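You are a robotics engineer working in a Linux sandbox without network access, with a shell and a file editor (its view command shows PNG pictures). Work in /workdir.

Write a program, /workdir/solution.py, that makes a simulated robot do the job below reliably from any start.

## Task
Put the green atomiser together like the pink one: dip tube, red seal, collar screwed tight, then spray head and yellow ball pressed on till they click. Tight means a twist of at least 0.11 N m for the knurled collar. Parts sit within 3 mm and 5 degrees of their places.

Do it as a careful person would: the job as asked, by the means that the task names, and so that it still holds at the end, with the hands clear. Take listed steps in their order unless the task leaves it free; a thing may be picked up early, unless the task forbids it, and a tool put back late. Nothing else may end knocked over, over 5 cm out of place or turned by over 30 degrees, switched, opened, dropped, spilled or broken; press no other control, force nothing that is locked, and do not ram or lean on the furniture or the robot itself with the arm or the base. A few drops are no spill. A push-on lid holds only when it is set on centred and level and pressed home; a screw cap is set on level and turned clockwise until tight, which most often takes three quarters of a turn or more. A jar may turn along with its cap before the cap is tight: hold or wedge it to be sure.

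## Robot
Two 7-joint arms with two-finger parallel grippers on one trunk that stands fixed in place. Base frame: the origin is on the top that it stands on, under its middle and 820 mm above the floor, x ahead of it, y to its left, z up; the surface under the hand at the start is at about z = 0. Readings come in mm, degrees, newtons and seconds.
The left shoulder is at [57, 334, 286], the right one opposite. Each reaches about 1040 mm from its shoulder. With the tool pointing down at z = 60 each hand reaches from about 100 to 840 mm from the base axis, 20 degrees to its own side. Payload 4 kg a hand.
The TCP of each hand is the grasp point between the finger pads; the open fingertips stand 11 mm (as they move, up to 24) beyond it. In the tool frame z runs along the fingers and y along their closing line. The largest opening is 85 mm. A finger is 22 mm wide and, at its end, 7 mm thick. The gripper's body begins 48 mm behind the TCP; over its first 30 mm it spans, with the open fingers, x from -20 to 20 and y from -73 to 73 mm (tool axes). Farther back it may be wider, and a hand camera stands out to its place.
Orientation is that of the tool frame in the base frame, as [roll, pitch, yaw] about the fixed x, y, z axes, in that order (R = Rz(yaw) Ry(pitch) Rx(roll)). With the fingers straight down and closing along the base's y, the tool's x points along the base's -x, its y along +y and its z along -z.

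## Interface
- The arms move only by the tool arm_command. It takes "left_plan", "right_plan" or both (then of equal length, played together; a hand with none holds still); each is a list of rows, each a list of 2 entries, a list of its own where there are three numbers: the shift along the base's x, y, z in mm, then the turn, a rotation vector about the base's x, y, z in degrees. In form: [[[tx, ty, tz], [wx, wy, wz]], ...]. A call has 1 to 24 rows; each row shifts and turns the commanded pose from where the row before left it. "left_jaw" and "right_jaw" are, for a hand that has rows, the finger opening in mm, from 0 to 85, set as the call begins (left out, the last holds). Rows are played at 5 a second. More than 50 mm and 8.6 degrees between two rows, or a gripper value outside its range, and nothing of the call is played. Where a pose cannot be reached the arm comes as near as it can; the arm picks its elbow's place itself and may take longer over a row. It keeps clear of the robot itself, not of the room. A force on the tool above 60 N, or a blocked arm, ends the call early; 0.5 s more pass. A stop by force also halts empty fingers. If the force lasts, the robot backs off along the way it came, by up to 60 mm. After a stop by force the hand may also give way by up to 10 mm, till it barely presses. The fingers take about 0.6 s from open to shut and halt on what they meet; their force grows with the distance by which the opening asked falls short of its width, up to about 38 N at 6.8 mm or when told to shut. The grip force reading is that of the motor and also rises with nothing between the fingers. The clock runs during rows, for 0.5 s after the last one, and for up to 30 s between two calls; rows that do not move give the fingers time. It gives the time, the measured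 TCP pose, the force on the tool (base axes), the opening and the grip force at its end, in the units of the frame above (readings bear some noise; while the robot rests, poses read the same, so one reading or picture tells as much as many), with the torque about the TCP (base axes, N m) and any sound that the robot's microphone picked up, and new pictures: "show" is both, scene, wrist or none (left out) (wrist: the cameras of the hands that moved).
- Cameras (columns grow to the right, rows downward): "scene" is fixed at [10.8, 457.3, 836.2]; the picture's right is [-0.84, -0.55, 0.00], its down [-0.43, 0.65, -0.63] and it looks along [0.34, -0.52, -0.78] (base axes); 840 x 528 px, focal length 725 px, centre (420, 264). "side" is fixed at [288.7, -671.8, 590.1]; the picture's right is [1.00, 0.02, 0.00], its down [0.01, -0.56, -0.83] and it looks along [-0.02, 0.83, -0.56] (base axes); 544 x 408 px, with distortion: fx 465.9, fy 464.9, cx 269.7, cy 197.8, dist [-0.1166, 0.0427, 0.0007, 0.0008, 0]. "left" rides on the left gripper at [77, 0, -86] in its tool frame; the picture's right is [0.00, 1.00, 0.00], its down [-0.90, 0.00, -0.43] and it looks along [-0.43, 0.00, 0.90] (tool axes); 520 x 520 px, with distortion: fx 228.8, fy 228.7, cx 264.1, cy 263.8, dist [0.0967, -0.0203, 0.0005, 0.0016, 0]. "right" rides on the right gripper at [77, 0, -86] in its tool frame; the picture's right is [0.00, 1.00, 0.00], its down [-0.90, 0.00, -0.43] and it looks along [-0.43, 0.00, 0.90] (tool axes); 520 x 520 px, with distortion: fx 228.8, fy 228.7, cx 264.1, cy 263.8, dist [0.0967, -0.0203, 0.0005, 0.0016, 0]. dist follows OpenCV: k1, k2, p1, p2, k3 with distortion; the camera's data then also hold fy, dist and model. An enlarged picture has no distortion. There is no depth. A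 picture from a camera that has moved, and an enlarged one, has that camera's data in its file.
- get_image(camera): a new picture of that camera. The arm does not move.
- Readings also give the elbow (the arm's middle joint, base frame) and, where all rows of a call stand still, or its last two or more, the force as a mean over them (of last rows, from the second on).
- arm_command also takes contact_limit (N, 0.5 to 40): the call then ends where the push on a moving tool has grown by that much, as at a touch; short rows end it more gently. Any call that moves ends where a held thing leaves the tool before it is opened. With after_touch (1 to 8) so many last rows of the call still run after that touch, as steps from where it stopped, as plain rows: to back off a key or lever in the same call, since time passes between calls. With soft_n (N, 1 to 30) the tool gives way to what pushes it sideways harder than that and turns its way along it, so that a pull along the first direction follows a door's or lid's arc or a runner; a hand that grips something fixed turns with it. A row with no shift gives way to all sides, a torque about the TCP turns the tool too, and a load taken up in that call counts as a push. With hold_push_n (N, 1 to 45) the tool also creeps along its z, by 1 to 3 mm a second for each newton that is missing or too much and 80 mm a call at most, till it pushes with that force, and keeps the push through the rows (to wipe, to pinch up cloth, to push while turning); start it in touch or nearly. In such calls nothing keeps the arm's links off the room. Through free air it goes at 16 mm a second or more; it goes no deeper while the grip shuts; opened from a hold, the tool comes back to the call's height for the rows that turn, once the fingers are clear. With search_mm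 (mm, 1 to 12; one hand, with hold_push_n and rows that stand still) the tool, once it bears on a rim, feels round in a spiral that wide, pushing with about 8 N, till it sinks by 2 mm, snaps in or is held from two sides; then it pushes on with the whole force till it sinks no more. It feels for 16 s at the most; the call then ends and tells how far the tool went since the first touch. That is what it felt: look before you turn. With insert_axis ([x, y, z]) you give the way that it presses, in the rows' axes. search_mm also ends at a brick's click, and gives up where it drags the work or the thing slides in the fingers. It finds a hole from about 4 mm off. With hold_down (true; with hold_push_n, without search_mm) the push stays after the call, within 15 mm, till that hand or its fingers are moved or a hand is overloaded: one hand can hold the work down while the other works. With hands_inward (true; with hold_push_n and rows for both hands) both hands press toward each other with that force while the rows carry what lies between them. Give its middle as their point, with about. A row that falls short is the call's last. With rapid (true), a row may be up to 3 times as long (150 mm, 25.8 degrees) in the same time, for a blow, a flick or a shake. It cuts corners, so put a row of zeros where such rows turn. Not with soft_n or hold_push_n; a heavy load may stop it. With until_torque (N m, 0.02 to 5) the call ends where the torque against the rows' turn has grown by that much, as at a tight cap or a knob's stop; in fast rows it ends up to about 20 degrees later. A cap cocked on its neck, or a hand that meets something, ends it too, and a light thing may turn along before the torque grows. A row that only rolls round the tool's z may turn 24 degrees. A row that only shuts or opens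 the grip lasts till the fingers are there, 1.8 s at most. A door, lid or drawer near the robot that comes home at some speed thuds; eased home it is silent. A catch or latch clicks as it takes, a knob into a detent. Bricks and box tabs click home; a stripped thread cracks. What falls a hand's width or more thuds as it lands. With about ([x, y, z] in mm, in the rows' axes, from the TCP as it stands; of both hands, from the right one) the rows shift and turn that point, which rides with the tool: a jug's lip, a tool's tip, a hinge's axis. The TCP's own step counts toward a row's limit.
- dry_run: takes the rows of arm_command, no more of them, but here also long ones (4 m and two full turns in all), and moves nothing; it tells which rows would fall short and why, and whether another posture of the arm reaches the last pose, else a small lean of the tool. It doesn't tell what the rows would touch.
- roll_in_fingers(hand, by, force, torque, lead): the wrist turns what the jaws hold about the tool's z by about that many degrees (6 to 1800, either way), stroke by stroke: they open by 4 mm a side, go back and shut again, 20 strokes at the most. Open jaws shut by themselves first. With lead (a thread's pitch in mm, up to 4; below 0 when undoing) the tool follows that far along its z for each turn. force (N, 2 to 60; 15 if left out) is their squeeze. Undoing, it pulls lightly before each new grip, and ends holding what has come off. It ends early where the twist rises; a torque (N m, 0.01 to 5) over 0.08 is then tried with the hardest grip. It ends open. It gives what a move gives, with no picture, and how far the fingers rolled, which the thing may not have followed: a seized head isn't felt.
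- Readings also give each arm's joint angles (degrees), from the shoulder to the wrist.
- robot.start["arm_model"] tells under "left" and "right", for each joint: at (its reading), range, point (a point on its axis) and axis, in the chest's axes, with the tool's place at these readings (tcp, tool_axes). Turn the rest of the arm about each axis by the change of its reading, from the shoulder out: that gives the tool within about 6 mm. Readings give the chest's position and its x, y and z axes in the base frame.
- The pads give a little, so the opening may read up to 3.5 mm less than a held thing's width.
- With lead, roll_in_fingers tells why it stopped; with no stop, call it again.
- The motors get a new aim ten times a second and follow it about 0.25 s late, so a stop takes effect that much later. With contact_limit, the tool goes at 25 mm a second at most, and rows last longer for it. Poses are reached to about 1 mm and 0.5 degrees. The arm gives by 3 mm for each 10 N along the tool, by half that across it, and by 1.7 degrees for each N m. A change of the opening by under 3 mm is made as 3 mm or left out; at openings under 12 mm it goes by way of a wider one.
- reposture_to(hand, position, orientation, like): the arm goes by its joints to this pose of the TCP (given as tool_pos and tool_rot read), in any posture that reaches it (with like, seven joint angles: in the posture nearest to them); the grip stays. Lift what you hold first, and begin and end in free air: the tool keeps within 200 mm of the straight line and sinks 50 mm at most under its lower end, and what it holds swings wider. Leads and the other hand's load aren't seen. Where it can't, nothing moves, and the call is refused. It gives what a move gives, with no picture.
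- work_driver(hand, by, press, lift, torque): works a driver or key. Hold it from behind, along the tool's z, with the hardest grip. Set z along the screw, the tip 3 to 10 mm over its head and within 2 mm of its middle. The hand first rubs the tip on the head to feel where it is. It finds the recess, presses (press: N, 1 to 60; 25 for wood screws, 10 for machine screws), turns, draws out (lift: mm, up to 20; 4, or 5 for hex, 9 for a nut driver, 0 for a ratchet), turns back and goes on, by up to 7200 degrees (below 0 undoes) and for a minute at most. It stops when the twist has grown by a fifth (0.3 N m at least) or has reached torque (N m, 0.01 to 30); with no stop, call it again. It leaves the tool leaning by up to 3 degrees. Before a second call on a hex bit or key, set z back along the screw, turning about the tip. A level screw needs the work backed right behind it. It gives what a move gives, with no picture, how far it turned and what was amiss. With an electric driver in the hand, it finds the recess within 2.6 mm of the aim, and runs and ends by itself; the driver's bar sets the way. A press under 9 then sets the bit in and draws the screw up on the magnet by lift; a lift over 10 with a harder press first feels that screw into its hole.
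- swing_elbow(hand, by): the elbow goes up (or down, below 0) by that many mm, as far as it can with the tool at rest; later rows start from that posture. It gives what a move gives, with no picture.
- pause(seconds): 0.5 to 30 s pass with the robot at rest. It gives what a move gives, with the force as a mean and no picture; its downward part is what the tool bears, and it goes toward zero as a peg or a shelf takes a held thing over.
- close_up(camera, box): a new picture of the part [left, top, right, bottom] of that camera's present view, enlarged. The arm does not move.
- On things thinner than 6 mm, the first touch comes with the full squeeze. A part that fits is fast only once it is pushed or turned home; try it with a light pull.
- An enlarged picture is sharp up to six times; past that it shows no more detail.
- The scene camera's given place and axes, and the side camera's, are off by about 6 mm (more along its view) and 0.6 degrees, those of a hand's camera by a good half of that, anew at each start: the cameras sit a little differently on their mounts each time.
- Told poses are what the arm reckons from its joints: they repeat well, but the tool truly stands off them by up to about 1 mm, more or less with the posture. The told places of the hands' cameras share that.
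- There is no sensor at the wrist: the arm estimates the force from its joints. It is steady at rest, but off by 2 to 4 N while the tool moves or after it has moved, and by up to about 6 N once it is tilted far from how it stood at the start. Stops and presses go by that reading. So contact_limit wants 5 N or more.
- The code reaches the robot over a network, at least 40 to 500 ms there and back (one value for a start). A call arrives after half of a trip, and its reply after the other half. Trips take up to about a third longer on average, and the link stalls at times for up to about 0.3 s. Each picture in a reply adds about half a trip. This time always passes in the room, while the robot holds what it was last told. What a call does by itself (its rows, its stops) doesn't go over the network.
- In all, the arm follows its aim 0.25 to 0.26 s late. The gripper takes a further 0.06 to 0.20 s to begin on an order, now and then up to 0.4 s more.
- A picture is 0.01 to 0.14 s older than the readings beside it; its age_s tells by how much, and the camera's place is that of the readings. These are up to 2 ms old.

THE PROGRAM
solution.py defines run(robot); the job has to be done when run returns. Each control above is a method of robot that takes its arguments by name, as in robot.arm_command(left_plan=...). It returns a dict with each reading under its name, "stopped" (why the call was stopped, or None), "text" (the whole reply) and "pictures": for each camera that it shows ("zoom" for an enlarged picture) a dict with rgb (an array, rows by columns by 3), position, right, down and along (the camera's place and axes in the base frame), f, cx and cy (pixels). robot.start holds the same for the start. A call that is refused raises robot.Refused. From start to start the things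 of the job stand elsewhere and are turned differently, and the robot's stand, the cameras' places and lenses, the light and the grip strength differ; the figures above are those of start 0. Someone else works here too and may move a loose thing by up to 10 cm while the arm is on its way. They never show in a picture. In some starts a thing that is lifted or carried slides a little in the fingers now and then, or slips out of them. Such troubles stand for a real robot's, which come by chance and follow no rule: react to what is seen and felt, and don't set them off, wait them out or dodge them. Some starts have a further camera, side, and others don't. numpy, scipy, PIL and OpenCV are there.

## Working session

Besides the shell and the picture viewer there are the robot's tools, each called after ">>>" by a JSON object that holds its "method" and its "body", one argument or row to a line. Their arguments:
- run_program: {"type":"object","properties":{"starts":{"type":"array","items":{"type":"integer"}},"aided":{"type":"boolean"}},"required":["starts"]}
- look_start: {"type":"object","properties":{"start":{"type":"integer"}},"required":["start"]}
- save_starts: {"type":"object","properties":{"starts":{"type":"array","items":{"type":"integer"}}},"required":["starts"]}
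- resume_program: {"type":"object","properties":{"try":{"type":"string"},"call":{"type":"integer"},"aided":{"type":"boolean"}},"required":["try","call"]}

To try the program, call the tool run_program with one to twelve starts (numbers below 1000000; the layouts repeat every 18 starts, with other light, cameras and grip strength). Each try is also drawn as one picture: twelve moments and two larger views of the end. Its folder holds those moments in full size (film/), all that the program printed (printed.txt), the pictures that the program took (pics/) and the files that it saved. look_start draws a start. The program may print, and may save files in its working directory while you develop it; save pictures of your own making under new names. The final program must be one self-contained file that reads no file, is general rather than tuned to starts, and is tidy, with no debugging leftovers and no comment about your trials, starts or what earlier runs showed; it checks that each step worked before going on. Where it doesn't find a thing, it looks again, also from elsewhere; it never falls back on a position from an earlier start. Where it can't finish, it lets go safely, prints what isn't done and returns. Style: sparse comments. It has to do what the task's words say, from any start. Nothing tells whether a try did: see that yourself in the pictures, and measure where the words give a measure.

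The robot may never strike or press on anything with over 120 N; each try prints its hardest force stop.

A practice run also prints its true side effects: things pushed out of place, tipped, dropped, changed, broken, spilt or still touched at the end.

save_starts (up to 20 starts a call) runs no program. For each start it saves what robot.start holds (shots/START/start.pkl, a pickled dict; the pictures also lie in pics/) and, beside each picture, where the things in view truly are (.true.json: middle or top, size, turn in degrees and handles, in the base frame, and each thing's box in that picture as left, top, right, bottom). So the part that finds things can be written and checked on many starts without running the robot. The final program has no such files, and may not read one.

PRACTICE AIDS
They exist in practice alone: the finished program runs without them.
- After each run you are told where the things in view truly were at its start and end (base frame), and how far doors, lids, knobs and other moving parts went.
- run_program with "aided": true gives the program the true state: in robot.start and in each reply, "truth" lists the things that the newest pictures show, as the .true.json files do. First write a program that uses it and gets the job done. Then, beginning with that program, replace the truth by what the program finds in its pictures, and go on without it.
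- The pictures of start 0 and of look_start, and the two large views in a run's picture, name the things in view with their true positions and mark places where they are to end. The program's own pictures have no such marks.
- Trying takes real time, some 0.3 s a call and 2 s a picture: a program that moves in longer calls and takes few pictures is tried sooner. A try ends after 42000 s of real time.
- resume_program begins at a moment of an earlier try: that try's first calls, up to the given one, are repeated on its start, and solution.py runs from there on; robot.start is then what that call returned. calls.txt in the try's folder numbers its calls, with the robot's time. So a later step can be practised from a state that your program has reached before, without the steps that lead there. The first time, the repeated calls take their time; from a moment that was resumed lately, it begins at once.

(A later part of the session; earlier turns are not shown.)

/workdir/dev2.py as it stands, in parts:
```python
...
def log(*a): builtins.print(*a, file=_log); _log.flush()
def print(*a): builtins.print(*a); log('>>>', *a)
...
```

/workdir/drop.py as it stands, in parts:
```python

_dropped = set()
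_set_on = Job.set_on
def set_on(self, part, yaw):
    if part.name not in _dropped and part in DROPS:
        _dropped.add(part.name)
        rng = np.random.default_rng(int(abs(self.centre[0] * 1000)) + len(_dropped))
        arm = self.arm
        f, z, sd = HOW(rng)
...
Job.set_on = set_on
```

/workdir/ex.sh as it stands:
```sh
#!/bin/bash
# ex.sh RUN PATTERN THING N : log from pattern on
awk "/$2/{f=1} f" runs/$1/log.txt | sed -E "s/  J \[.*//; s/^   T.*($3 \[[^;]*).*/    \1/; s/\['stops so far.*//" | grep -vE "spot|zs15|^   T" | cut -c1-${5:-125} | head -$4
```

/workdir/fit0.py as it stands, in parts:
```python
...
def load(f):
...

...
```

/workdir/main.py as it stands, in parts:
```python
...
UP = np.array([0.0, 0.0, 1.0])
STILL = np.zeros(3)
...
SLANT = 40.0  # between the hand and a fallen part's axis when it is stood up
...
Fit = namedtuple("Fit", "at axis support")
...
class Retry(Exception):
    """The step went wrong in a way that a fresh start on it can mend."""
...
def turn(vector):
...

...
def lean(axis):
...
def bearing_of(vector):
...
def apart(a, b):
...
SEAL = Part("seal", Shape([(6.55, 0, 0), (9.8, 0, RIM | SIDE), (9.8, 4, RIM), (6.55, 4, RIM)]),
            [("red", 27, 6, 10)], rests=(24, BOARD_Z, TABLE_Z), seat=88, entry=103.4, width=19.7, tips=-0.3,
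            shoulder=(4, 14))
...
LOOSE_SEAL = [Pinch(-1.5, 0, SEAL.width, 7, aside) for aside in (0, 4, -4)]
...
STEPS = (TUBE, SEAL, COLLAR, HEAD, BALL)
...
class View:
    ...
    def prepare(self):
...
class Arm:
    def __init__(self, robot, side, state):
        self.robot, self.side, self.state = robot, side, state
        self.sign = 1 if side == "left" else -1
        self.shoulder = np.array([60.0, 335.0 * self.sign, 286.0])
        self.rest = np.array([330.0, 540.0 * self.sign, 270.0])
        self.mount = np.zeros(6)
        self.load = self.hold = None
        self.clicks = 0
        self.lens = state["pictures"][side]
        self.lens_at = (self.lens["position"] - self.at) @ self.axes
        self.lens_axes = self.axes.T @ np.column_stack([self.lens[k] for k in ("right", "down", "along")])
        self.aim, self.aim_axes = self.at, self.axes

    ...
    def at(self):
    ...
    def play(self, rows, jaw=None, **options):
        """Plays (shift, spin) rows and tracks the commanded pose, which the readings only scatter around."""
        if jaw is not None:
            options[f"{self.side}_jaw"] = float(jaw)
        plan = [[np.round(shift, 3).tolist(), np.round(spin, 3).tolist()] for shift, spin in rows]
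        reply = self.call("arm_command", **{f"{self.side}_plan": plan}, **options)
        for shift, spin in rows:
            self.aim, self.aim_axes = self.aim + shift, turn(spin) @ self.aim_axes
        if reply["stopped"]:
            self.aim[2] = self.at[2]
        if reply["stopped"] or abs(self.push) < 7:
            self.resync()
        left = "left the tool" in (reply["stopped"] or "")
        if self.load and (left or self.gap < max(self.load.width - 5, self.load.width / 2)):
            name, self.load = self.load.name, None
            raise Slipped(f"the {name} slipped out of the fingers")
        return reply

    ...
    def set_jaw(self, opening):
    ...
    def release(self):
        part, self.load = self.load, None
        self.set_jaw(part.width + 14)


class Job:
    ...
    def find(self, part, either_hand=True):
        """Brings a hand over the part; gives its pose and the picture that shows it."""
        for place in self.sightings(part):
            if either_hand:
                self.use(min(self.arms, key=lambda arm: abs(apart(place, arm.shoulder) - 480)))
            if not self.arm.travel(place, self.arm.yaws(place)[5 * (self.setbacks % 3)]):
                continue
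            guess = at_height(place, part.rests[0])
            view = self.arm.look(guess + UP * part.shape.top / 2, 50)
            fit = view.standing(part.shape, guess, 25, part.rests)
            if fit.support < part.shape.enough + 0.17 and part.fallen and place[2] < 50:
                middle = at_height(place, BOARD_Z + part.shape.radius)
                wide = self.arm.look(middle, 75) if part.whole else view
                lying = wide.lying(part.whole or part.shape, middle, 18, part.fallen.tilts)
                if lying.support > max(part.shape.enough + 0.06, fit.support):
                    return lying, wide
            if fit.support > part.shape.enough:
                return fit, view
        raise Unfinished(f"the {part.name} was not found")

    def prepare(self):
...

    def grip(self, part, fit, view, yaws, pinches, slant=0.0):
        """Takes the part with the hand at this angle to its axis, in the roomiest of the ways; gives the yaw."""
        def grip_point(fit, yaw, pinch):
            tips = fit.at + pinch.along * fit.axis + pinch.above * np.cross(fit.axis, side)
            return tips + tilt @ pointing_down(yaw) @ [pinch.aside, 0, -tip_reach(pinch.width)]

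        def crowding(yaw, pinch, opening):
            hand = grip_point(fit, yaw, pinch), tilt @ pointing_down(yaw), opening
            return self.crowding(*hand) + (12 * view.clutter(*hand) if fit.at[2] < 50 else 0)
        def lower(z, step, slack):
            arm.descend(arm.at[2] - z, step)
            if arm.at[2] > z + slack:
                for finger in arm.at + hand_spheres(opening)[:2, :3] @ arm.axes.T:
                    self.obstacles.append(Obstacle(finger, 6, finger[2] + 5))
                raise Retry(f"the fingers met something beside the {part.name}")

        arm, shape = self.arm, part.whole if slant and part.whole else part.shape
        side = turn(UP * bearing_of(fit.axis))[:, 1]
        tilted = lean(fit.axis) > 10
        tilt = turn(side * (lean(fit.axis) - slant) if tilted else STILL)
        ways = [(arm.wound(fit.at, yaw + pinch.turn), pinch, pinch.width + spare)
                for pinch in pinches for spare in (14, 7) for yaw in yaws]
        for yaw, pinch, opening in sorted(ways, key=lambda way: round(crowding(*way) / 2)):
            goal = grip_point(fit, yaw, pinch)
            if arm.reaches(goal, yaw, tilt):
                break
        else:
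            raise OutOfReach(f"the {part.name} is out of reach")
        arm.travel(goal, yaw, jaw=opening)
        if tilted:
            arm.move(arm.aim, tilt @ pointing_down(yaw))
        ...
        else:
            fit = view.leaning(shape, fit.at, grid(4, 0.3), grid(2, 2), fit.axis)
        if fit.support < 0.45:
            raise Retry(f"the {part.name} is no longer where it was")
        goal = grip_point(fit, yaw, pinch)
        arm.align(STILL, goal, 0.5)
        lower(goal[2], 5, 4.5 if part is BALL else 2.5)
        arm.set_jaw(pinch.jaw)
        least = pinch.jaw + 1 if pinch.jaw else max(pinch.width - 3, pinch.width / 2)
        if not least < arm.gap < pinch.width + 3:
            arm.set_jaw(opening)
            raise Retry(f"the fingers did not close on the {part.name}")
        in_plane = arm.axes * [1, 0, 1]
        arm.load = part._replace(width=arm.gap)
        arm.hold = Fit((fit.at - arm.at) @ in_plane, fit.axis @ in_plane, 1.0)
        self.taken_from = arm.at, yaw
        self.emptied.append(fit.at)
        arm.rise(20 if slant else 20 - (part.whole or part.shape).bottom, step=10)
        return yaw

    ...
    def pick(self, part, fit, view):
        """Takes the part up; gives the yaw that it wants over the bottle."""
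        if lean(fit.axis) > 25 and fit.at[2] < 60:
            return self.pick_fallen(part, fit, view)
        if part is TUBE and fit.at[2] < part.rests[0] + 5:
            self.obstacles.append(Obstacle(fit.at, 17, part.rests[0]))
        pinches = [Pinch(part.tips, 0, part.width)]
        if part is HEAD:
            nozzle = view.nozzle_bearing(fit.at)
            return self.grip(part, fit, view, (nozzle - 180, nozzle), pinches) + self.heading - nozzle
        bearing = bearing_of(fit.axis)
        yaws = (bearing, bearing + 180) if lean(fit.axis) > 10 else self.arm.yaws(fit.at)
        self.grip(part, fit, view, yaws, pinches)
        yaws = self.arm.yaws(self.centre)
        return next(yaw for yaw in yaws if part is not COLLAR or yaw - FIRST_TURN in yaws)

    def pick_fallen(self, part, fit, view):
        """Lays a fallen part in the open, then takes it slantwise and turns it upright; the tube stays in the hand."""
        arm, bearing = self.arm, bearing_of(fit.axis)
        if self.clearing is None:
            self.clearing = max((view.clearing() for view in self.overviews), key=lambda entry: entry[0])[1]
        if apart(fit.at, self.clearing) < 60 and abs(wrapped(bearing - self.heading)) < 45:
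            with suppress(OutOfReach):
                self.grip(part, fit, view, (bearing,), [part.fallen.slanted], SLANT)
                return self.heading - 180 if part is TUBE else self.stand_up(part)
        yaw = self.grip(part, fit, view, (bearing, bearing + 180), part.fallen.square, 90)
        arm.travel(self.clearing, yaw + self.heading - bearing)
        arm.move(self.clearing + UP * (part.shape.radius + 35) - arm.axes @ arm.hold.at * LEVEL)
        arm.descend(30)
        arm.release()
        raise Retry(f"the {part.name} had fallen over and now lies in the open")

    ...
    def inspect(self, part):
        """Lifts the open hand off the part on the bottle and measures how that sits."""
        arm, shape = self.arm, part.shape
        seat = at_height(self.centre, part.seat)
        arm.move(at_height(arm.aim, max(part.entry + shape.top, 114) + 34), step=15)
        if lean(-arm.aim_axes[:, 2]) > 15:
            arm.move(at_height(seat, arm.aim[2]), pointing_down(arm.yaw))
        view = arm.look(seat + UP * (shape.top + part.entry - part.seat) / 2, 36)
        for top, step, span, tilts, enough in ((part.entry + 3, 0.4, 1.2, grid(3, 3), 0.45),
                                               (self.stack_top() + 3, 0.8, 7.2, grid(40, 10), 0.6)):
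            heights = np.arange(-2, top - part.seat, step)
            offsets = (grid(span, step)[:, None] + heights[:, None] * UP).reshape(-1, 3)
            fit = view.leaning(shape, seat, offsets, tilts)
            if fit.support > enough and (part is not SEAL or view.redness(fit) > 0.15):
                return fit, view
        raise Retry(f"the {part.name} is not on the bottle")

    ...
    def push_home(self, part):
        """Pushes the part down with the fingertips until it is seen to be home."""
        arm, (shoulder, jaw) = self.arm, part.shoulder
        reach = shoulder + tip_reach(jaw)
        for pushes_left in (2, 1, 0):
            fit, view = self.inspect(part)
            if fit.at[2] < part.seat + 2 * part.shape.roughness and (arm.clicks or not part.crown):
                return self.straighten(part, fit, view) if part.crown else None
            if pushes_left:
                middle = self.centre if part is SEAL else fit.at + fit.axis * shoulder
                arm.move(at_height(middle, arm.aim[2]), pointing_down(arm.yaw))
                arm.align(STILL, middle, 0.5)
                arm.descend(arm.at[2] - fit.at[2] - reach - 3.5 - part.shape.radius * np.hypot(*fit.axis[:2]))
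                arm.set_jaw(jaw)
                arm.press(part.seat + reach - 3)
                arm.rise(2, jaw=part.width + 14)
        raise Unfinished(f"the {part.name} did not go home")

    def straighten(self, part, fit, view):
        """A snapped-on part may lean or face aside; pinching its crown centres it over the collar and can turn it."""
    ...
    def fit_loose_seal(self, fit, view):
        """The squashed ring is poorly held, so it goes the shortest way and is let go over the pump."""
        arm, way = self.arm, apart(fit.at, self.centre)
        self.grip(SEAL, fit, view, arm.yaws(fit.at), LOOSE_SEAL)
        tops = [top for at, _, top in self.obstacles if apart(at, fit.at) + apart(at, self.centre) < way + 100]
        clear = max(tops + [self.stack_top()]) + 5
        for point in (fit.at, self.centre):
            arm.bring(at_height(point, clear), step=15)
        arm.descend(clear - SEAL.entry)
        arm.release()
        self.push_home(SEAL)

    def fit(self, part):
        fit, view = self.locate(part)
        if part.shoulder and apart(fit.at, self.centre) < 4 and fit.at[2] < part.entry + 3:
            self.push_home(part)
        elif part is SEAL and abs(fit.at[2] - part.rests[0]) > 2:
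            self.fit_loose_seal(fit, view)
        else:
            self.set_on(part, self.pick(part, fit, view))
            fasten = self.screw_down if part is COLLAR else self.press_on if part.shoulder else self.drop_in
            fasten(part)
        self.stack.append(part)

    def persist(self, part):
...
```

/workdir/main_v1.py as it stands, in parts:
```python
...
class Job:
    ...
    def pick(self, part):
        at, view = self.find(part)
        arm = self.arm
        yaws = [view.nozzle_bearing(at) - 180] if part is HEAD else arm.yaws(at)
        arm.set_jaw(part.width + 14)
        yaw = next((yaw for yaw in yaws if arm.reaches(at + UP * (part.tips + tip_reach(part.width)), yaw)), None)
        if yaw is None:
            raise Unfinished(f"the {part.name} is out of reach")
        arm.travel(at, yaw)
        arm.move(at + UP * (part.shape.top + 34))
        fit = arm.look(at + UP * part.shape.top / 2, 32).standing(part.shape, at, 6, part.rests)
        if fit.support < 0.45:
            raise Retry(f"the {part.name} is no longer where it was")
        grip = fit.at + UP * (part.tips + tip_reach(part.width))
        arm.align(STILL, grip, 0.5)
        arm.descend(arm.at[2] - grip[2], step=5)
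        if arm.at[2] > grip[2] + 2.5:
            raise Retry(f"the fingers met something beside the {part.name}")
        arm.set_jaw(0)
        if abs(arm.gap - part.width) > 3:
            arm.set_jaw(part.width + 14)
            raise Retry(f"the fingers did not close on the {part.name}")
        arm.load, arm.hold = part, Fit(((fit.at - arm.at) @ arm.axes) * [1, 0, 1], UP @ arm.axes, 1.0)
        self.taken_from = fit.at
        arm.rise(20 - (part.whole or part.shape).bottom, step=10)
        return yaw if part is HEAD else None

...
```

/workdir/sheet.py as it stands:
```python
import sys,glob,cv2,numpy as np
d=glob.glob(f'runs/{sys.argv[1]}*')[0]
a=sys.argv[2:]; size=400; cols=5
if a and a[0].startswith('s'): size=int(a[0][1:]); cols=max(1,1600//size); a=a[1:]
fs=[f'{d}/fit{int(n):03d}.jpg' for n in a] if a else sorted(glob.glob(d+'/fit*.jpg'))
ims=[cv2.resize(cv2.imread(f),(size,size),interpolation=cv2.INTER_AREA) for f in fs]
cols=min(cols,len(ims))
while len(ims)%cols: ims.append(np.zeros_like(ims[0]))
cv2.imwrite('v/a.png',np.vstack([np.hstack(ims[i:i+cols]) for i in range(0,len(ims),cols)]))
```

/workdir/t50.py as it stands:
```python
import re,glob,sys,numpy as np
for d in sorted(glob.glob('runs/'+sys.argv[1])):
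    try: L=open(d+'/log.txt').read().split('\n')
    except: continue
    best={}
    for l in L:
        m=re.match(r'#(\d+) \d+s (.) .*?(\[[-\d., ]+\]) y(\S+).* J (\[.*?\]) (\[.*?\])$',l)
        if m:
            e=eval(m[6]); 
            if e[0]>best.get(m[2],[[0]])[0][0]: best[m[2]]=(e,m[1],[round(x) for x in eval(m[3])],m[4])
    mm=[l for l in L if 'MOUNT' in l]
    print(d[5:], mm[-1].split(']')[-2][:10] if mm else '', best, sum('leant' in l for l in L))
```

```bash
cd /workdir && python3 t50.py '047*' | cut -c1-200; ./ex.sh 047_start9 "seal slipped" "k seal" 200 130 | grep -vE "zs0|jaw': 85" | tail -62
```

```text
047_start0  [301.41 - {'l': ([292, 171, 598], '13', [330, -88, 113], '-10'), 'r': ([325, -77, 492], '165', [370, 203, 48], '-0')} 0
047_start2  [304.86   {'l': ([270, 234, 638], '13', [323, 10, 114], '-10'), 'r': ([287, -218, 622], '27', [324, 19, 111], '10')} 0
047_start5  [232.95 - {'l': ([278, 99, 562], '284', [224, -123, 38], '-2'), 'r': ([265, -203, 631], '86', [250, 92, 214], '-15')} 0
047_start6  [292.69 - {'l': ([296, 206, 612], '404', [320, -95, 215], '101'), 'r': ([286, -161, 598], '158', [329, 150, 270], '-0')} 0
047_start7  [ 290.46  {'l': ([318, 61, 481], '543', [228, -180, 42], '-30'), 'r': ([284, -161, 599], '381', [329, 150, 270], '-0')} 0
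047_start9  [313.89   {'l': ([278, 236, 634], '13', [339, 10, 114], '-10'), 'r': ([291, -223, 621], '27', [338, 15, 112], '10')} 0
   RED 0.90
== push_home seal
#194 378s r   [314.2, 10.7, 148.4] y0 F [0, -2, -2] gap 34.0   
    k seal [314, 11, 102] y-73 t30
   fit v39 seal [313.65  10.74  98.91] tool [ 0.55  0.21 49.49] lean [-3.3 -3. ] sup 0.54 zs2.5
   RED 0.89
#196 380s r   [314.2, 10.7, 148.4] y0 F [0, -2, -2] gap 34.0   
#197 381s r   [314.2, 10.8, 147.6] y0 F [1, -1, -2] gap 34.0   
#198 382s r   [313.5, 11.4, 148.5] y0 F [0, 0, -2] gap 34.0   
#199 384s r  {'cl': 7} [313.5, 11.3, 131.0] y0 F [0, -1, -2] gap 34.0   
#200 385s r  {'jaw': 14.0} [313.6, 11.3, 131.4] y0 F [0, -1, -2] gap 14.0   
#201 386s r   [313.7, 11.2, 129.3] y0 F [0, -1, -1] gap 14.0   
#202 387s r   [313.6, 11.6, 127.9] y0 F [1, 0, 0] gap 14.0   
#203 388s r   [313.3, 11.2, 127.6] y0 F [1, -1, 3] gap 14.0   
#204 389s r   [313.3, 11.1, 126.8] y0 F [1, -2, 6] gap 14.0   
#205 390s r   [313.7, 11.7, 125.5] y-0 F [2, -2, 8] gap 14.5   
#206 392s r   [313.4, 11.7, 124.9] y-0 F [2, -2, 9] gap 14.5   
#207 392s r   [313.7, 11.1, 123.8] y-0 F [3, -2, 11] gap 14.0   
#208 394s r   [313.9, 11.2, 123.3] y-0 F [3, -2, 12] gap 14.0   
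#209 395s r   [314.1, 10.6, 122.7] y-0 F [3, -2, 16] gap 14.5   
#210 396s r   [313.6, 11.0, 122.1] y-0 F [3, -4, 21] gap 14.8   
#211 397s r   [313.5, 11.2, 122.0] y-0 F [3, -4, 23] gap 15.2   
#212 398s r   [313.6, 11.3, 121.9] y-0 F [2, -5, 27] gap 15.2   
#213 399s r   [313.7, 11.1, 121.7] y-0 F [2, -4, 30] gap 16.0   
#214 400s r   [313.6, 11.5, 121.8] y-0 tilt0.4,1.1 F [2, -5, 36] gap 14.8   
#215 402s r   [313.6, 11.3, 121.3] y-0 tilt0.4,1.1 F [0, -5, 38] gap 16.0   
#216 403s r   [313.6, 11.4, 121.3] y0 tilt0.6,1.1 F [0, -5, 43] gap 15.5   
#217 404s r   [313.6, 11.5, 121.3] y0 tilt0.5,1.2 F [1, -6, 46] gap 15.5   
#218 405s r   [313.6, 11.4, 121.1] y0 tilt0.4,1.4 F [1, -6, 50] gap 16.5   
#219 406s r   [313.7, 12.1, 122.2] y0 tilt0.8,0.5 F [2, -2, 8] gap 13.5   
#220 408s r  {'jaw': 33.7} [312.2, 11.4, 120.0] y0 F [0, -2, -2] gap 33.5   
#221 409s r   [312.1, 12.0, 144.7] y0 F [0, -1, -2] gap 33.5   
    k seal [313, 11, 101] y-70 t36
   fit v40 seal [313.24  12.33  84.97] tool [-1.34  0.85 59.72] lean [-0.3  0.2] sup 0.33 zs2.5
   fit v40 seal [313.42  12.29  97.66] tool [-1.48  0.7  47.03] lean [ -0.8 -31.8] sup 0.75 zs2.5
   RED 0.84
#223 421s r   [313.1, 10.9, 144.4] y0 F [0, -1, -2] gap 33.5   
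#224 422s r   [313.5, 11.4, 144.2] y0 F [0, -1, -2] gap 33.5   
#225 424s r  {'cl': 7} [313.0, 11.1, 135.7] y0 F [1, -1, -2] gap 33.5   
#226 425s r  {'jaw': 14.0} [313.1, 11.1, 135.9] y0 F [1, -2, -2] gap 14.5   
#227 426s r   [313.1, 11.1, 133.4] y0 F [0, -1, -2] gap 14.5   
#228 427s r   [313.1, 11.1, 131.3] y0 F [0, 0, -1] gap 14.5   
#229 428s r   [313.0, 11.1, 129.7] y0 F [0, 0, 0] gap 14.5   
#230 429s r   [313.3, 11.8, 128.5] y0 F [0, -1, 1] gap 14.5   
#231 430s r   [312.8, 10.1, 125.8] y0 F [-1, -2, -2] gap 14.5   
#232 431s r   [313.3, 11.6, 123.6] y0 F [-1, -1, -2] gap 14.5   
#233 432s r   [313.3, 11.3, 122.3] y0 F [1, -2, 0] gap 14.5   
#234 433s r   [313.4, 11.2, 121.9] y0 F [0, -3, 4] gap 14.5   
#235 434s r   [313.0, 10.9, 122.0] y0 F [0, -3, 8] gap 14.5   
#236 435s r   [313.1, 11.0, 122.0] y0 F [0, -3, 10] gap 14.8   
#237 436s r   [313.1, 10.5, 121.7] y0 F [1, -4, 14] gap 14.8   
#238 438s r   [311.9, 10.1, 112.1] y0 F [1, -1, -1] gap 17.5   
#239 439s r   [312.8, 11.0, 112.0] y0 F [-1, -2, -1] gap 17.5   
#240 441s r  {'jaw': 33.7} [313.3, 11.0, 113.9] y0 F [0, -1, -2] gap 33.5   
#241 442s r   [313.6, 11.3, 148.6] y0 F [0, -1, -2] gap 33.5   
    k seal [315, 11, 101] y-71 t36
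   fit v41 seal [314.84  12.34  85.08] tool [-1.46  1.48 63.51] lean [-3.2  0. ] sup 0.34 zs2.5
   fit v41 seal [314.82  12.27  97.75] tool [-1.4   1.32 50.84] lean [ -1.  -31.8] sup 0.77 zs2.5
   RED 0.83
>>> Stopped: the seal did not go home. Not done: seal, collar, spray head, ball.
#243 453s r   [312.9, 11.0, 215.1] y0 F [-1, -1, -3] gap 33.5   
#244 458s r   [330.6, -539.8, 269.6] y-70 F [0, -1, -2] gap 33.5   
```

```bash
cd /workdir && ./ex.sh 047_start2 "DROP dip" "p tube" 14 130; python3 sheet.py 047_start2 s400 16 17 18
```

```text
>>> DROP dip tube 0.86 [302.1  42.1 214.5]
#53 100s r  {'jaw': 32.0} [302.1, 42.4, 214.4] y0 F [0, 0, 0] gap 32.3  ['heard: thud'] 
>>> Starting over: test drop.
#54 101s r  {'jaw': 26.0} [303.5, 13.8, 213.5] y0 F [1, 0, 0] gap 26.2   
#55 102s r   [303.3, 13.7, 148.5] y0 F [1, 1, -1] gap 26.2   
    p tube [301, 42, 66] y-82 t3
   fit v16 dip tube [303.9   13.63  84.35] tool [-1.04 -0.07 64.14] lean [-3.4  3.1] sup 0.27 zs2.5
   fit v16 dip tube [301.26  14.39  88.16] tool [ 1.62  0.69 60.35] lean [-19.4   0.1] sup 0.47 zs2.5
#57 106s r   [304.4, 13.7, 215.1] y0 F [0, -1, -1] gap 26.2   
#58 108s r  {'jaw': 85.0} [328.3, 149.6, 269.5] y0 F [1, 0, 0] gap 84.7   
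    p tube [301, 42, 66] y-82 t3
#60 110s r  {'jaw': 85.0} [328.8, -100.7, 269.7] y-0 F [0, 0, -1] gap 84.7   
    p tube [301, 42, 66] y-82 t3
#62 114s r   [329.7, -539.8, 270.1] y-70 F [0, 0, 0] gap 84.7   
```

View /workdir/v/a.png

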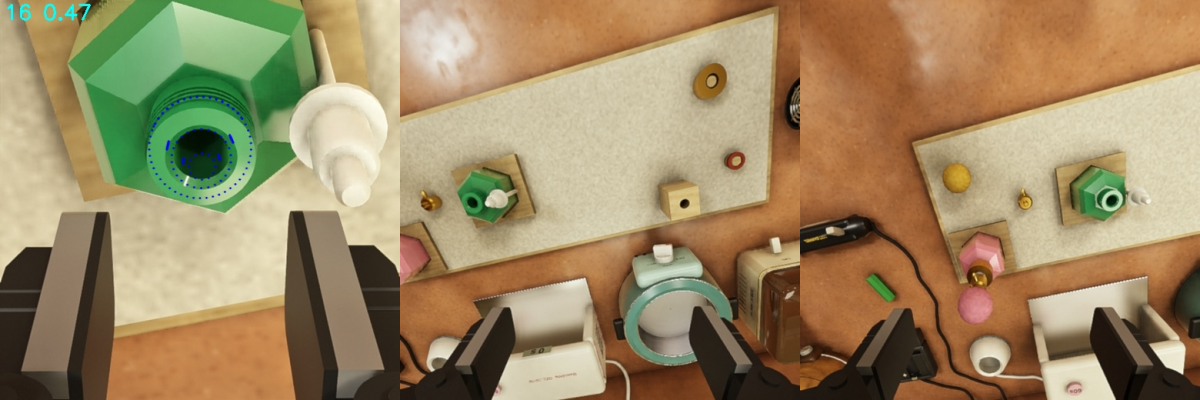

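```bash
cd /workdir && python3 - <<'EOF'
s = open('main.py').read()
def rep(a, b, n=1):
    global s
    assert s.count(a) == n, (a, s.count(a))
    s = s.replace(a, b)
rep('''        self.clicks = 0
        self.lens =''', '''        self.clicks = self.least_gap = 0
        self.lens =''')
rep('''        if self.load and (left or self.gap < max(self.load.width - 5, self.load.width / 2)):''',
    '''        if self.load and (left or self.gap < self.least_gap):''')
rep('''        part, self.load = self.load, None
        self.set_jaw(part.width + 14)
''', '''        self.load = None
        self.set_jaw(self.gap + 12)
''')
rep('''        least = pinch.jaw + 1 if pinch.jaw else max(pinch.width - 3, pinch.width / 2)
        if not least < arm.gap < pinch.width + 3:''', '''        arm.least_gap = pinch.jaw + 1 if pinch.jaw else max(pinch.width - 4, pinch.width / 2)
        if not arm.least_gap < arm.gap < pinch.width + 3:''')
rep('''        arm.load = part._replace(width=arm.gap)
        arm.hold = Fit(''', '''        arm.load, arm.hold = part, Fit(''')
rep('''    def grip(self, part, fit, view, yaws, pinches, slant=0.0):''', '''    def grip(self, part, fit, view, pinches, slant=0.0, facing=None):''')
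rep('''        side = turn(UP * bearing_of(fit.axis))[:, 1]
        tilted = lean(fit.axis) > 10
        tilt = turn(side * (lean(fit.axis) - slant) if tilted else STILL)
''', '''        side = turn(UP * bearing_of(fit.axis))[:, 1]
        tilted = lean(fit.axis) > 10
        tilt = turn(side * (lean(fit.axis) - slant) if tilted else STILL)
        facing = bearing_of(fit.axis) if tilted and facing is None else facing
        yaws = arm.yaws(fit.at) if facing is None else [facing] if slant == SLANT else [facing - 180, facing]
''')
rep('''            return self.grip(part, fit, view, (nozzle - 180, nozzle), pinches) + self.heading - nozzle
        bearing = bearing_of(fit.axis)
        yaws = (bearing, bearing + 180) if lean(fit.axis) > 10 else self.arm.yaws(fit.at)
        self.grip(part, fit, view, yaws, pinches)
''', '''            return self.grip(part, fit, view, pinches, facing=nozzle) + self.heading - nozzle
        self.grip(part, fit, view, pinches)
''')
rep('''self.grip(part, fit, view, (bearing,), [part.fallen.slanted], SLANT)''', '''self.grip(part, fit, view, [part.fallen.slanted], SLANT)''')
rep('''self.grip(part, fit, view, (bearing, bearing + 180), part.fallen.square, 90)''', '''self.grip(part, fit, view, part.fallen.square, 90)''')
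rep('''self.grip(SEAL, fit, view, arm.yaws(fit.at), LOOSE_SEAL)''', '''self.grip(SEAL, fit, view, LOOSE_SEAL)''')
rep('''        for top, step, span, tilts, enough in (''', '''        fits = []
        for top, step, span, tilts, enough in (''')
rep('''                return fit, view
        raise Retry(f"the {part.name} is not on the bottle")
''', '''                fits.append(fit)
                if fit.support > 0.62:
                    break
        if not fits:
            raise Retry(f"the {part.name} is not on the bottle")
        return max(fits, key=lambda fit: fit.support), view

    def started(self, part, fit):
        """Whether the part sits on the bottle so that a push from above would send it home."""
        return apart(fit.at, self.centre) < 4 and fit.at[2] < part.entry + 3 and lean(fit.axis) < 20
''')
rep('''                return self.straighten(part, fit, view) if part.crown else None
            if pushes_left:
''', '''                return self.straighten(part, fit, view) if part.crown else None
            if not self.started(part, fit):
                raise Retry(f"the {part.name} sits askew")
            if pushes_left:
''')
rep('''        if part.shoulder and apart(fit.at, self.centre) < 4 and fit.at[2] < part.entry + 3:''', '''        if part.shoulder and self.started(part, fit):''')
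open('main.py', 'w').write(s)
EOF
grep -h "'jaw': 7.0" -A4 runs/04[2-7]*/log.txt | grep -o "gap [0-9.]*" | sort | uniq -c | sort -k3 -n | tr '\n' ' '
cat > exp52.py <<'EOF'

DROPS = (SEAL,)
def HOW(rng): return rng.uniform(0.5, 0.75), None, 3
_fls = Job.fit_loose_seal
_k = [0]
def fls(self, fit, view):
    _k[0] += 1
    if _k[0] > 1: return _fls(self, fit, view)
    true = self.centre.copy(); a = abs(true[0] * 1000) % 360
    off = turn(UP * a) @ [2.6, 0, 0]; log('>>> OFF', off)
    self.centre = true + off
    ph = self.push_home
    def ph2(part):
        self.centre = true; return ph(part)
    self.push_home = ph2
    try: return _fls(self, fit, view)
    except Slipped: _k[0] = 0; raise
    finally: self.centre = true; del self.push_home
Job.fit_loose_seal = fls
STEPS0 = STEPS
def run(robot):
    job = Job(robot)
    try:
        job.prepare()
        for part in STEPS[:2]: job.persist(part)
    except Unfinished as t: print('Stopped', t)
EOF
cat main.py dev2.py drop.py exp52.py > solution.py
```

```text
      1 gap 6.0       1 gap 6.4       2 gap 7.3       1 gap 7.8       4 gap 9.5       9 gap 9.6       4 gap 9.7       4 gap 9.8      20 gap 9.9      12 gap 10.0       4 gap 10.1       4 gap 10.4       1 gap 18.4       2 gap 18.7       3 gap 18.8       2 gap 18.9       2 gap 19.2       1 gap 19.4       1 gap 19.5 
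```

>>> {"method": "run_program", "body": {
  "starts": [1,3,9,10,11],
  "aided": true
}}

```text
start 1: the program ran to its end; ended at 268 s after 168 calls; force stops 0; side effects: none; picture: runs/048_start1/film.png
truly, at the start (base frame, mm): dip tube middle [349.0, 221.0, 56.0], turned -84.0 degrees; neck seal middle [316.0, 293.0, 26.0], turned -84.0 degrees; knurled collar middle [234.0, 259.0, 21.0], turned -84.0 degrees; spray head middle [317.0, -89.0, 26.0], turned -84.0 degrees; squeeze ball middle [282.0, -167.0, 36.0], turned -84.0 degrees; roller heater lid middle [490.0, 438.0, 102.0], turned to -0.0 degrees (shut 0.0, open 95.0); wax warmer plug middle [641.0, 289.0, 260.0], turned -84.0 degrees; roller heater plug middle [615.0, 518.0, 260.0], turned -84.0 degrees; roller heater switch middle [429.0, 356.0, 28.0], turned to -0.0 degrees (shut 0.0, open 50.0); wax heat dial middle [419.0, 204.0, 40.0], turned to 0.0 degrees (shut 0.0, open 140.0); hair dryer switch middle [314.0, 467.0, 48.0], turned to -0.0 degrees (shut 0.0, open 50.0); roller heater middle [491.0, 438.0, 35.0], turned -84.0 degrees; wax warmer cord middle [626.0, 298.0, 83.0]; make-up lamp switch middle [673.0, 1.0, 375.0], turned to 50.0 degrees (shut 0.0, open 50.0); wax warmer middle [506.0, 214.0, 38.0], turned -84.0 degrees; hair dryer middle [301.0, 432.0, 36.0], turned -84.0 degrees
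truly, at the end (base frame, mm): dip tube middle [319.0, -4.0, 72.0], turned -84.0 degrees; neck seal middle [318.0, -3.0, 90.0], turned 75.0 degrees; knurled collar middle [234.0, 259.0, 21.0], turned -84.0 degrees; spray head middle [317.0, -89.0, 26.0], turned -84.0 degrees; squeeze ball middle [282.0, -167.0, 36.0], turned -84.0 degrees; green atomiser bottle middle [319.0, -3.0, 49.0], turned -84.0 degrees; atomiser work board middle [306.0, 65.0, 35.0], turned -84.0 degrees; finished pink atomiser middle [386.0, -152.0, 92.0], turned -84.0 degrees; hair dryer switch middle [314.0, 467.0, 48.0], turned to -0.0 degrees (shut 0.0, open 50.0); hot roller middle [315.0, 524.0, 30.0], turned 96.0 degrees; ultrasonic cleaner lid middle [445.0, 680.0, 99.0], turned to -0.0 degrees (shut 0.0, open 100.0); nail lamp button middle [565.0, -47.0, 109.0], slid to -0.0 (shut 0.0, open 3.0); roller heater lid middle [490.0, 438.0, 102.0], turned to -0.0 degrees (shut 0.0, open 95.0); wax heat dial middle [419.0, 204.0, 40.0], turned to 0.0 degrees (shut 0.0, open 140.0); hair dryer middle [301.0, 432.0, 36.0], turned -84.0 degrees; cleaner start button middle [379.0, 622.0, 25.0], slid to -0.0 (shut 0.0, open 3.0)
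truly, parts that move: roller heater lid turns from 0 (shut) to 95 (open) degrees: -0 at the start, -0 to -0 on the way, -0 at the end; roller heater switch turns from 0 (shut) to 50 (open) degrees: -0 at the start, -0 to -0 on the way, -0 at the end; wax heat dial turns from 0 (shut) to 140 (open) degrees: 0 at the start, 0 to 0 on the way, 0 at the end; hair dryer switch turns from 0 (shut) to 50 (open) degrees: -0 at the start, -0 to -0 on the way, -0 at the end; make-up lamp switch turns from 0 (shut) to 50 (open) degrees: 50 at the start, 50 to 50 on the way, 50 at the end; nail lamp button slides from 0 (shut) to 3 (open) mm: -0 at the start, -0 to -0 on the way, -0 at the end; ultrasonic cleaner lid turns from 0 (shut) to 100 (open) degrees: -0 at the start, -0 to -0 on the way, -0 at the end; cleaner start button slides from 0 (shut) to 3 (open) mm: -0 at the start, -0 to -0 on the way, -0 at the end
Starting over: the seal slipped out of the fingers.
Starting over: the seal is no longer where it was.
Starting over: the seal slipped out of the fingers.

start 3: the program ran to its end; ended at 238 s after 154 calls; force stops 0; side effects: none; picture: runs/048_start3/film.png
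truly, at the start (base frame, mm): dip tube middle [351.0, 189.0, 56.0], turned -84.0 degrees; neck seal middle [318.0, 261.0, 26.0], turned -84.0 degrees; knurled collar middle [236.0, 227.0, 21.0], turned -84.0 degrees; spray head middle [320.0, -121.0, 26.0], turned -84.0 degrees; squeeze ball middle [284.0, -199.0, 36.0], turned -84.0 degrees; wax warmer plug middle [643.0, 258.0, 260.0], turned -84.0 degrees; roller heater lid middle [492.0, 407.0, 102.0], turned to -0.0 degrees (shut 0.0, open 95.0); wax warmer cord middle [628.0, 267.0, 83.0]; roller heater plug middle [617.0, 486.0, 260.0], turned -84.0 degrees; wax heat dial middle [421.0, 172.0, 40.0], turned to 0.0 degrees (shut 0.0, open 140.0); wax warmer middle [508.0, 182.0, 38.0], turned -84.0 degrees; roller heater switch middle [431.0, 324.0, 28.0], turned to -0.0 degrees (shut 0.0, open 50.0); nail lamp plug middle [665.0, 59.0, 260.0], turned -84.0 degrees; finished pink atomiser middle [388.0, -184.0, 92.0], turned -84.0 degrees; roller heater middle [492.0, 407.0, 35.0], turned -84.0 degrees; ring box middle [623.0, -168.0, 497.0], turned -82.0 degrees
truly, at the end (base frame, mm): dip tube middle [321.0, -36.0, 72.0], turned -82.0 degrees; neck seal middle [321.0, -37.0, 90.0], turned -86.0 degrees; knurled collar middle [236.0, 227.0, 21.0], turned -84.0 degrees; spray head middle [320.0, -121.0, 26.0], turned -84.0 degrees; squeeze ball middle [285.0, -199.0, 36.0], turned -84.0 degrees; green atomiser bottle middle [321.0, -35.0, 49.0], turned -84.0 degrees; atomiser work board middle [308.0, 34.0, 35.0], turned -84.0 degrees; finished pink atomiser middle [388.0, -184.0, 92.0], turned -84.0 degrees; ultrasonic cleaner lid middle [446.0, 648.0, 99.0], turned to -0.0 degrees (shut 0.0, open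 100.0); hot roller middle [316.0, 493.0, 30.0], turned 96.0 degrees; hair dryer switch middle [316.0, 435.0, 48.0], turned to -0.0 degrees (shut 0.0, open 50.0); nail lamp button middle [568.0, -78.0, 109.0], slid to -0.0 (shut 0.0, open 3.0); wax heat dial middle [421.0, 172.0, 40.0], turned to 0.0 degrees (shut 0.0, open 140.0); cleaner start button middle [380.0, 590.0, 25.0], slid to -0.0 (shut 0.0, open 3.0); nail lamp middle [541.0, -25.0, 53.0], turned -84.0 degrees; roller heater lid middle [492.0, 407.0, 102.0], turned to -0.0 degrees (shut 0.0, open 95.0)
truly, parts that move: roller heater lid turns from 0 (shut) to 95 (open) degrees: -0 at the start, -0 to -0 on the way, -0 at the end; wax heat dial turns from 0 (shut) to 140 (open) degrees: 0 at the start, 0 to 0 on the way, 0 at the end; roller heater switch turns from 0 (shut) to 50 (open) degrees: -0 at the start, -0 to -0 on the way, -0 at the end; hair dryer switch turns from 0 (shut) to 50 (open) degrees: -0 at the start, -0 to -0 on the way, -0 at the end; nail lamp button slides from 0 (shut) to 3 (open) mm: -0 at the start, -0 to -0 on the way, -0 at the end; ring box lid turns from 0 (shut) to 115 (open) degrees: -0 at the start, -0 to -0 on the way, -0 at the end; ultrasonic cleaner lid turns from 0 (shut) to 100 (open) degrees: -0 at the start, -0 to -0 on the way, -0 at the end; cleaner start button slides from 0 (shut) to 3 (open) mm: -0 at the start, -0 to -0 on the way, -0 at the end
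Starting over: test drop.
Starting over: the seal sits askew.

start 9: the program ran to its end; ended at 376 s after 206 calls; force stops 0; side effects: none; picture: runs/048_start9/film.png
truly, at the start (base frame, mm): dip tube middle [323.0, 238.0, 56.0], turned -78.0 degrees; neck seal middle [283.0, 307.0, 26.0], turned -78.0 degrees; knurled collar middle [205.0, 265.0, 21.0], turned -78.0 degrees; spray head middle [322.0, -74.0, 26.0], turned -78.0 degrees; squeeze ball middle [294.0, -155.0, 36.0], turned -78.0 degrees; wax warmer plug middle [607.0, 334.0, 260.0], turned -78.0 degrees; roller heater lid middle [443.0, 468.0, 102.0], turned to -0.0 degrees (shut 0.0, open 95.0); roller heater plug middle [559.0, 559.0, 260.0], turned -78.0 degrees; finished pink atomiser middle [396.0, -130.0, 92.0], turned -78.0 degrees; nail lamp button middle [564.0, -7.0, 109.0], slid to -0.0 (shut 0.0, open 3.0); green atomiser bottle middle [315.0, 12.0, 49.0], turned -78.0 degrees; roller heater switch middle [390.0, 380.0, 28.0], turned to -0.0 degrees (shut 0.0, open 50.0); make-up lamp switch middle [667.0, 50.0, 375.0], turned to 50.0 degrees (shut 0.0, open 50.0); wax warmer cord middle [591.0, 342.0, 83.0]; hair dryer plug middle [543.0, 637.0, 260.0], turned -78.0 degrees; ring box middle [628.0, -92.0, 497.0], turned -77.0 degrees
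truly, at the end (base frame, mm): dip tube middle [315.0, 11.0, 72.0], turned -79.0 degrees; neck seal middle [314.0, 11.0, 90.0], turned 103.0 degrees; knurled collar middle [205.0, 264.0, 21.0], turned -78.0 degrees; spray head middle [322.0, -74.0, 26.0], turned -78.0 degrees; squeeze ball middle [294.0, -155.0, 36.0], turned -78.0 degrees; green atomiser bottle middle [315.0, 11.0, 49.0], turned -78.0 degrees; atomiser work board middle [295.0, 79.0, 35.0], turned -78.0 degrees; finished pink atomiser middle [396.0, -130.0, 92.0], turned -78.0 degrees; lavender oil bottle pump middle [502.0, -470.0, 157.0], slid to -0.0 (shut 0.0, open 14.0); wax heat dial middle [394.0, 228.0, 40.0], turned to 0.0 degrees (shut 0.0, open 140.0); nail lamp button middle [564.0, -7.0, 109.0], slid to -0.0 (shut 0.0, open 3.0); nail lamp middle [533.0, 43.0, 53.0], turned -78.0 degrees; lavender oil bottle middle [508.0, -469.0, 67.0], turned -78.0 degrees; rose face cloth middle [210.0, -586.0, 3.0], its own corners [[346.0, -696.0, 3.0], [322.0, -458.0, 3.0], [81.0, -480.0, 3.0], [106.0, -718.0, 3.0]], 100% lying open; wax warmer middle [480.0, 246.0, 38.0], turned -78.0 degrees; curling wand middle [378.0, -409.0, 18.0], turned -78.0 degrees
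truly, parts that move: roller heater lid turns from 0 (shut) to 95 (open) degrees: -0 at the start, -0 to -0 on the way, -0 at the end; nail lamp button slides from 0 (shut) to 3 (open) mm: -0 at the start, -0 to -0 on the way, -0 at the end; roller heater switch turns from 0 (shut) to 50 (open) degrees: -0 at the start, -0 to -0 on the way, -0 at the end; make-up lamp switch turns from 0 (shut) to 50 (open) degrees: 50 at the start, 50 to 50 on the way, 50 at the end; hair dryer switch turns from 0 (shut) to 50 (open) degrees: -0 at the start, -0 to -0 on the way, -0 at the end; ultrasonic cleaner lid turns from 0 (shut) to 100 (open) degrees: -0 at the start, -0 to -0 on the way, -0 at the end; cleaner start button slides from 0 (shut) to 3 (open) mm: -0 at the start, -0 to -0 on the way, -0 at the end; lavender oil bottle pump slides from 0 (shut) to 14 (open) mm: -0 at the start, -0 to -0 on the way, -0 at the end
Starting over: test drop.
Starting over: the seal is not on the bottle.
Starting over: the seal sits askew.

start 10: the program ran to its end; ended at 235 s after 165 calls; force stops 0; side effects: none; picture: runs/048_start10/film.png
truly, at the start (base frame, mm): dip tube middle [375.0, 145.0, 56.0], turned -95.0 degrees; neck seal middle [356.0, 221.0, 26.0], turned -95.0 degrees; knurled collar middle [269.0, 203.0, 21.0], turned -95.0 degrees; spray head middle [285.0, -154.0, 26.0], turned -95.0 degrees; squeeze ball middle [235.0, -224.0, 36.0], turned -95.0 degrees; roller heater lid middle [555.0, 331.0, 102.0], turned to -0.0 degrees (shut 0.0, open 95.0); wax warmer plug middle [675.0, 156.0, 260.0], turned -95.0 degrees; nail lamp button middle [536.0, -159.0, 109.0], slid to -0.0 (shut 0.0, open 3.0); nail lamp plug middle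 [658.0, -44.0, 260.0], turned -95.0 degrees; toothbrush charger plug middle [642.0, -243.0, 260.0], turned -95.0 degrees; roller heater switch middle [479.0, 262.0, 28.0], turned to -0.0 degrees (shut 0.0, open 50.0); nail lamp middle [521.0, -103.0, 53.0], turned -95.0 degrees; roller heater middle [556.0, 331.0, 35.0], turned -95.0 degrees; wax heat dial middle [440.0, 114.0, 40.0], turned to 0.0 degrees (shut 0.0, open 140.0); wax warmer cord middle [661.0, 168.0, 83.0]; finished pink atomiser middle [340.0, -229.0, 92.0], turned -95.0 degrees
truly, at the end (base frame, mm): dip tube middle [303.0, -70.0, 72.0], turned -86.0 degrees; neck seal middle [303.0, -70.0, 90.0], turned -106.0 degrees; knurled collar middle [269.0, 203.0, 21.0], turned -95.0 degrees; spray head middle [285.0, -154.0, 26.0], turned -95.0 degrees; squeeze ball middle [235.0, -224.0, 36.0], turned -95.0 degrees; green atomiser bottle middle [303.0, -70.0, 49.0], turned -95.0 degrees; atomiser work board middle [303.0, 0.0, 35.0], turned -95.0 degrees; finished pink atomiser middle [340.0, -229.0, 92.0], turned -95.0 degrees; nail lamp button middle [536.0, -159.0, 109.0], slid to -0.0 (shut 0.0, open 3.0); wax heat dial middle [440.0, 114.0, 40.0], turned to 0.0 degrees (shut 0.0, open 140.0); hot roller middle [400.0, 449.0, 30.0], turned 85.0 degrees; nail lamp middle [521.0, -103.0, 53.0], turned -95.0 degrees; hair dryer switch middle [388.0, 392.0, 48.0], turned to -0.0 degrees (shut 0.0, open 50.0); hair dryer middle [368.0, 361.0, 36.0], turned -95.0 degrees; ultrasonic cleaner lid middle [556.0, 576.0, 99.0], turned to -0.0 degrees (shut 0.0, open 100.0); cleaner start button middle [481.0, 532.0, 25.0], slid to -0.0 (shut 0.0, open 3.0)
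truly, parts that move: roller heater lid turns from 0 (shut) to 95 (open) degrees: -0 at the start, -0 to -0 on the way, -0 at the end; nail lamp button slides from 0 (shut) to 3 (open) mm: -0 at the start, -0 to -0 on the way, -0 at the end; roller heater switch turns from 0 (shut) to 50 (open) degrees: -0 at the start, -0 to -0 on the way, -0 at the end; wax heat dial turns from 0 (shut) to 140 (open) degrees: 0 at the start, 0 to 0 on the way, 0 at the end; hair dryer switch turns from 0 (shut) to 50 (open) degrees: -0 at the start, -0 to -0 on the way, -0 at the end; ultrasonic cleaner lid turns from 0 (shut) to 100 (open) degrees: -0 at the start, -0 to -0 on the way, -0 at the end; cleaner start button slides from 0 (shut) to 3 (open) mm: -0 at the start, -0 to -0 on the way, -0 at the end; oil diffuser lid turns from 0 (shut) to 100 (open) degrees: -0 at the start, -0 to -0 on the way, -0 at the end
Starting over: test drop.
Starting over: the seal is no longer where it was.
Starting over: the seal slipped out of the fingers.

start 11: the program ran to its end; ended at 273 s after 156 calls; force stops 0; side effects: none; picture: runs/048_start11/film.png
truly, at the start (base frame, mm): dip tube middle [309.0, 201.0, 56.0], turned -85.0 degrees; neck seal middle [277.0, 273.0, 26.0], turned -85.0 degrees; knurled collar middle [195.0, 241.0, 21.0], turned -85.0 degrees; spray head middle [269.0, -109.0, 26.0], turned -85.0 degrees; squeeze ball middle [232.0, -186.0, 36.0], turned -85.0 degrees; roller heater plug middle [582.0, 490.0, 260.0], turned -85.0 degrees; roller heater lid middle [455.0, 414.0, 102.0], turned to -0.0 degrees (shut 0.0, open 95.0); wax warmer plug middle [602.0, 261.0, 260.0], turned -85.0 degrees; roller heater cord middle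 [566.0, 498.0, 82.0]; nail lamp button middle [518.0, -72.0, 109.0], slid to -0.0 (shut 0.0, open 3.0); roller heater middle [456.0, 414.0, 35.0], turned -85.0 degrees; nail lamp plug middle [619.0, 62.0, 260.0], turned -85.0 degrees; wax warmer cord middle [587.0, 271.0, 83.0]; hair dryer cord middle [491.0, 564.0, 56.0]; roller heater switch middle [392.0, 333.0, 28.0], turned to -0.0 degrees (shut 0.0, open 50.0); finished pink atomiser middle [336.0, -173.0, 92.0], turned -85.0 degrees
truly, at the end (base frame, mm): dip tube middle [273.0, -24.0, 72.0], turned -86.0 degrees; neck seal middle [273.0, -25.0, 90.0], turned -81.0 degrees; knurled collar middle [195.0, 241.0, 21.0], turned -85.0 degrees; spray head middle [269.0, -109.0, 26.0], turned -85.0 degrees; squeeze ball middle [232.0, -186.0, 36.0], turned -85.0 degrees; green atomiser bottle middle [273.0, -23.0, 49.0], turned -85.0 degrees; atomiser work board middle [262.0, 46.0, 35.0], turned -85.0 degrees; finished pink atomiser middle [336.0, -173.0, 92.0], turned -85.0 degrees; ultrasonic cleaner lid middle [416.0, 656.0, 99.0], turned to -0.0 degrees (shut 0.0, open 100.0); roller heater lid middle [455.0, 414.0, 102.0], turned to -0.0 degrees (shut 0.0, open 95.0); hair dryer switch middle [280.0, 447.0, 48.0], turned to -0.0 degrees (shut 0.0, open 50.0); hot roller middle [282.0, 504.0, 30.0], turned 95.0 degrees; nail lamp button middle [518.0, -72.0, 109.0], slid to -0.0 (shut 0.0, open 3.0); cleaner start button middle [348.0, 600.0, 25.0], slid to -0.0 (shut 0.0, open 3.0); wax heat dial middle [378.0, 181.0, 40.0], turned to 0.0 degrees (shut 0.0, open 140.0); roller heater plug middle [582.0, 490.0, 260.0], turned -85.0 degrees
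truly, parts that move: roller heater lid turns from 0 (shut) to 95 (open) degrees: -0 at the start, -0 to -0 on the way, -0 at the end; nail lamp button slides from 0 (shut) to 3 (open) mm: -0 at the start, -0 to -0 on the way, -0 at the end; roller heater switch turns from 0 (shut) to 50 (open) degrees: -0 at the start, -0 to -0 on the way, -0 at the end; hair dryer switch turns from 0 (shut) to 50 (open) degrees: -0 at the start, -0 to -0 on the way, -0 at the end; ultrasonic cleaner lid turns from 0 (shut) to 100 (open) degrees: -0 at the start, -0 to -0 on the way, -0 at the end; cleaner start button slides from 0 (shut) to 3 (open) mm: -0 at the start, -0 to -0 on the way, -0 at the end; lavender oil bottle pump slides from 0 (shut) to 14 (open) mm: -0 at the start, -0 to -0 on the way, -0 at the end; oil diffuser lid turns from 0 (shut) to 100 (open) degrees: -0 at the start, -0 to -0 on the way, -0 at the end
Starting over: test drop.
Starting over: the seal sits askew.
```

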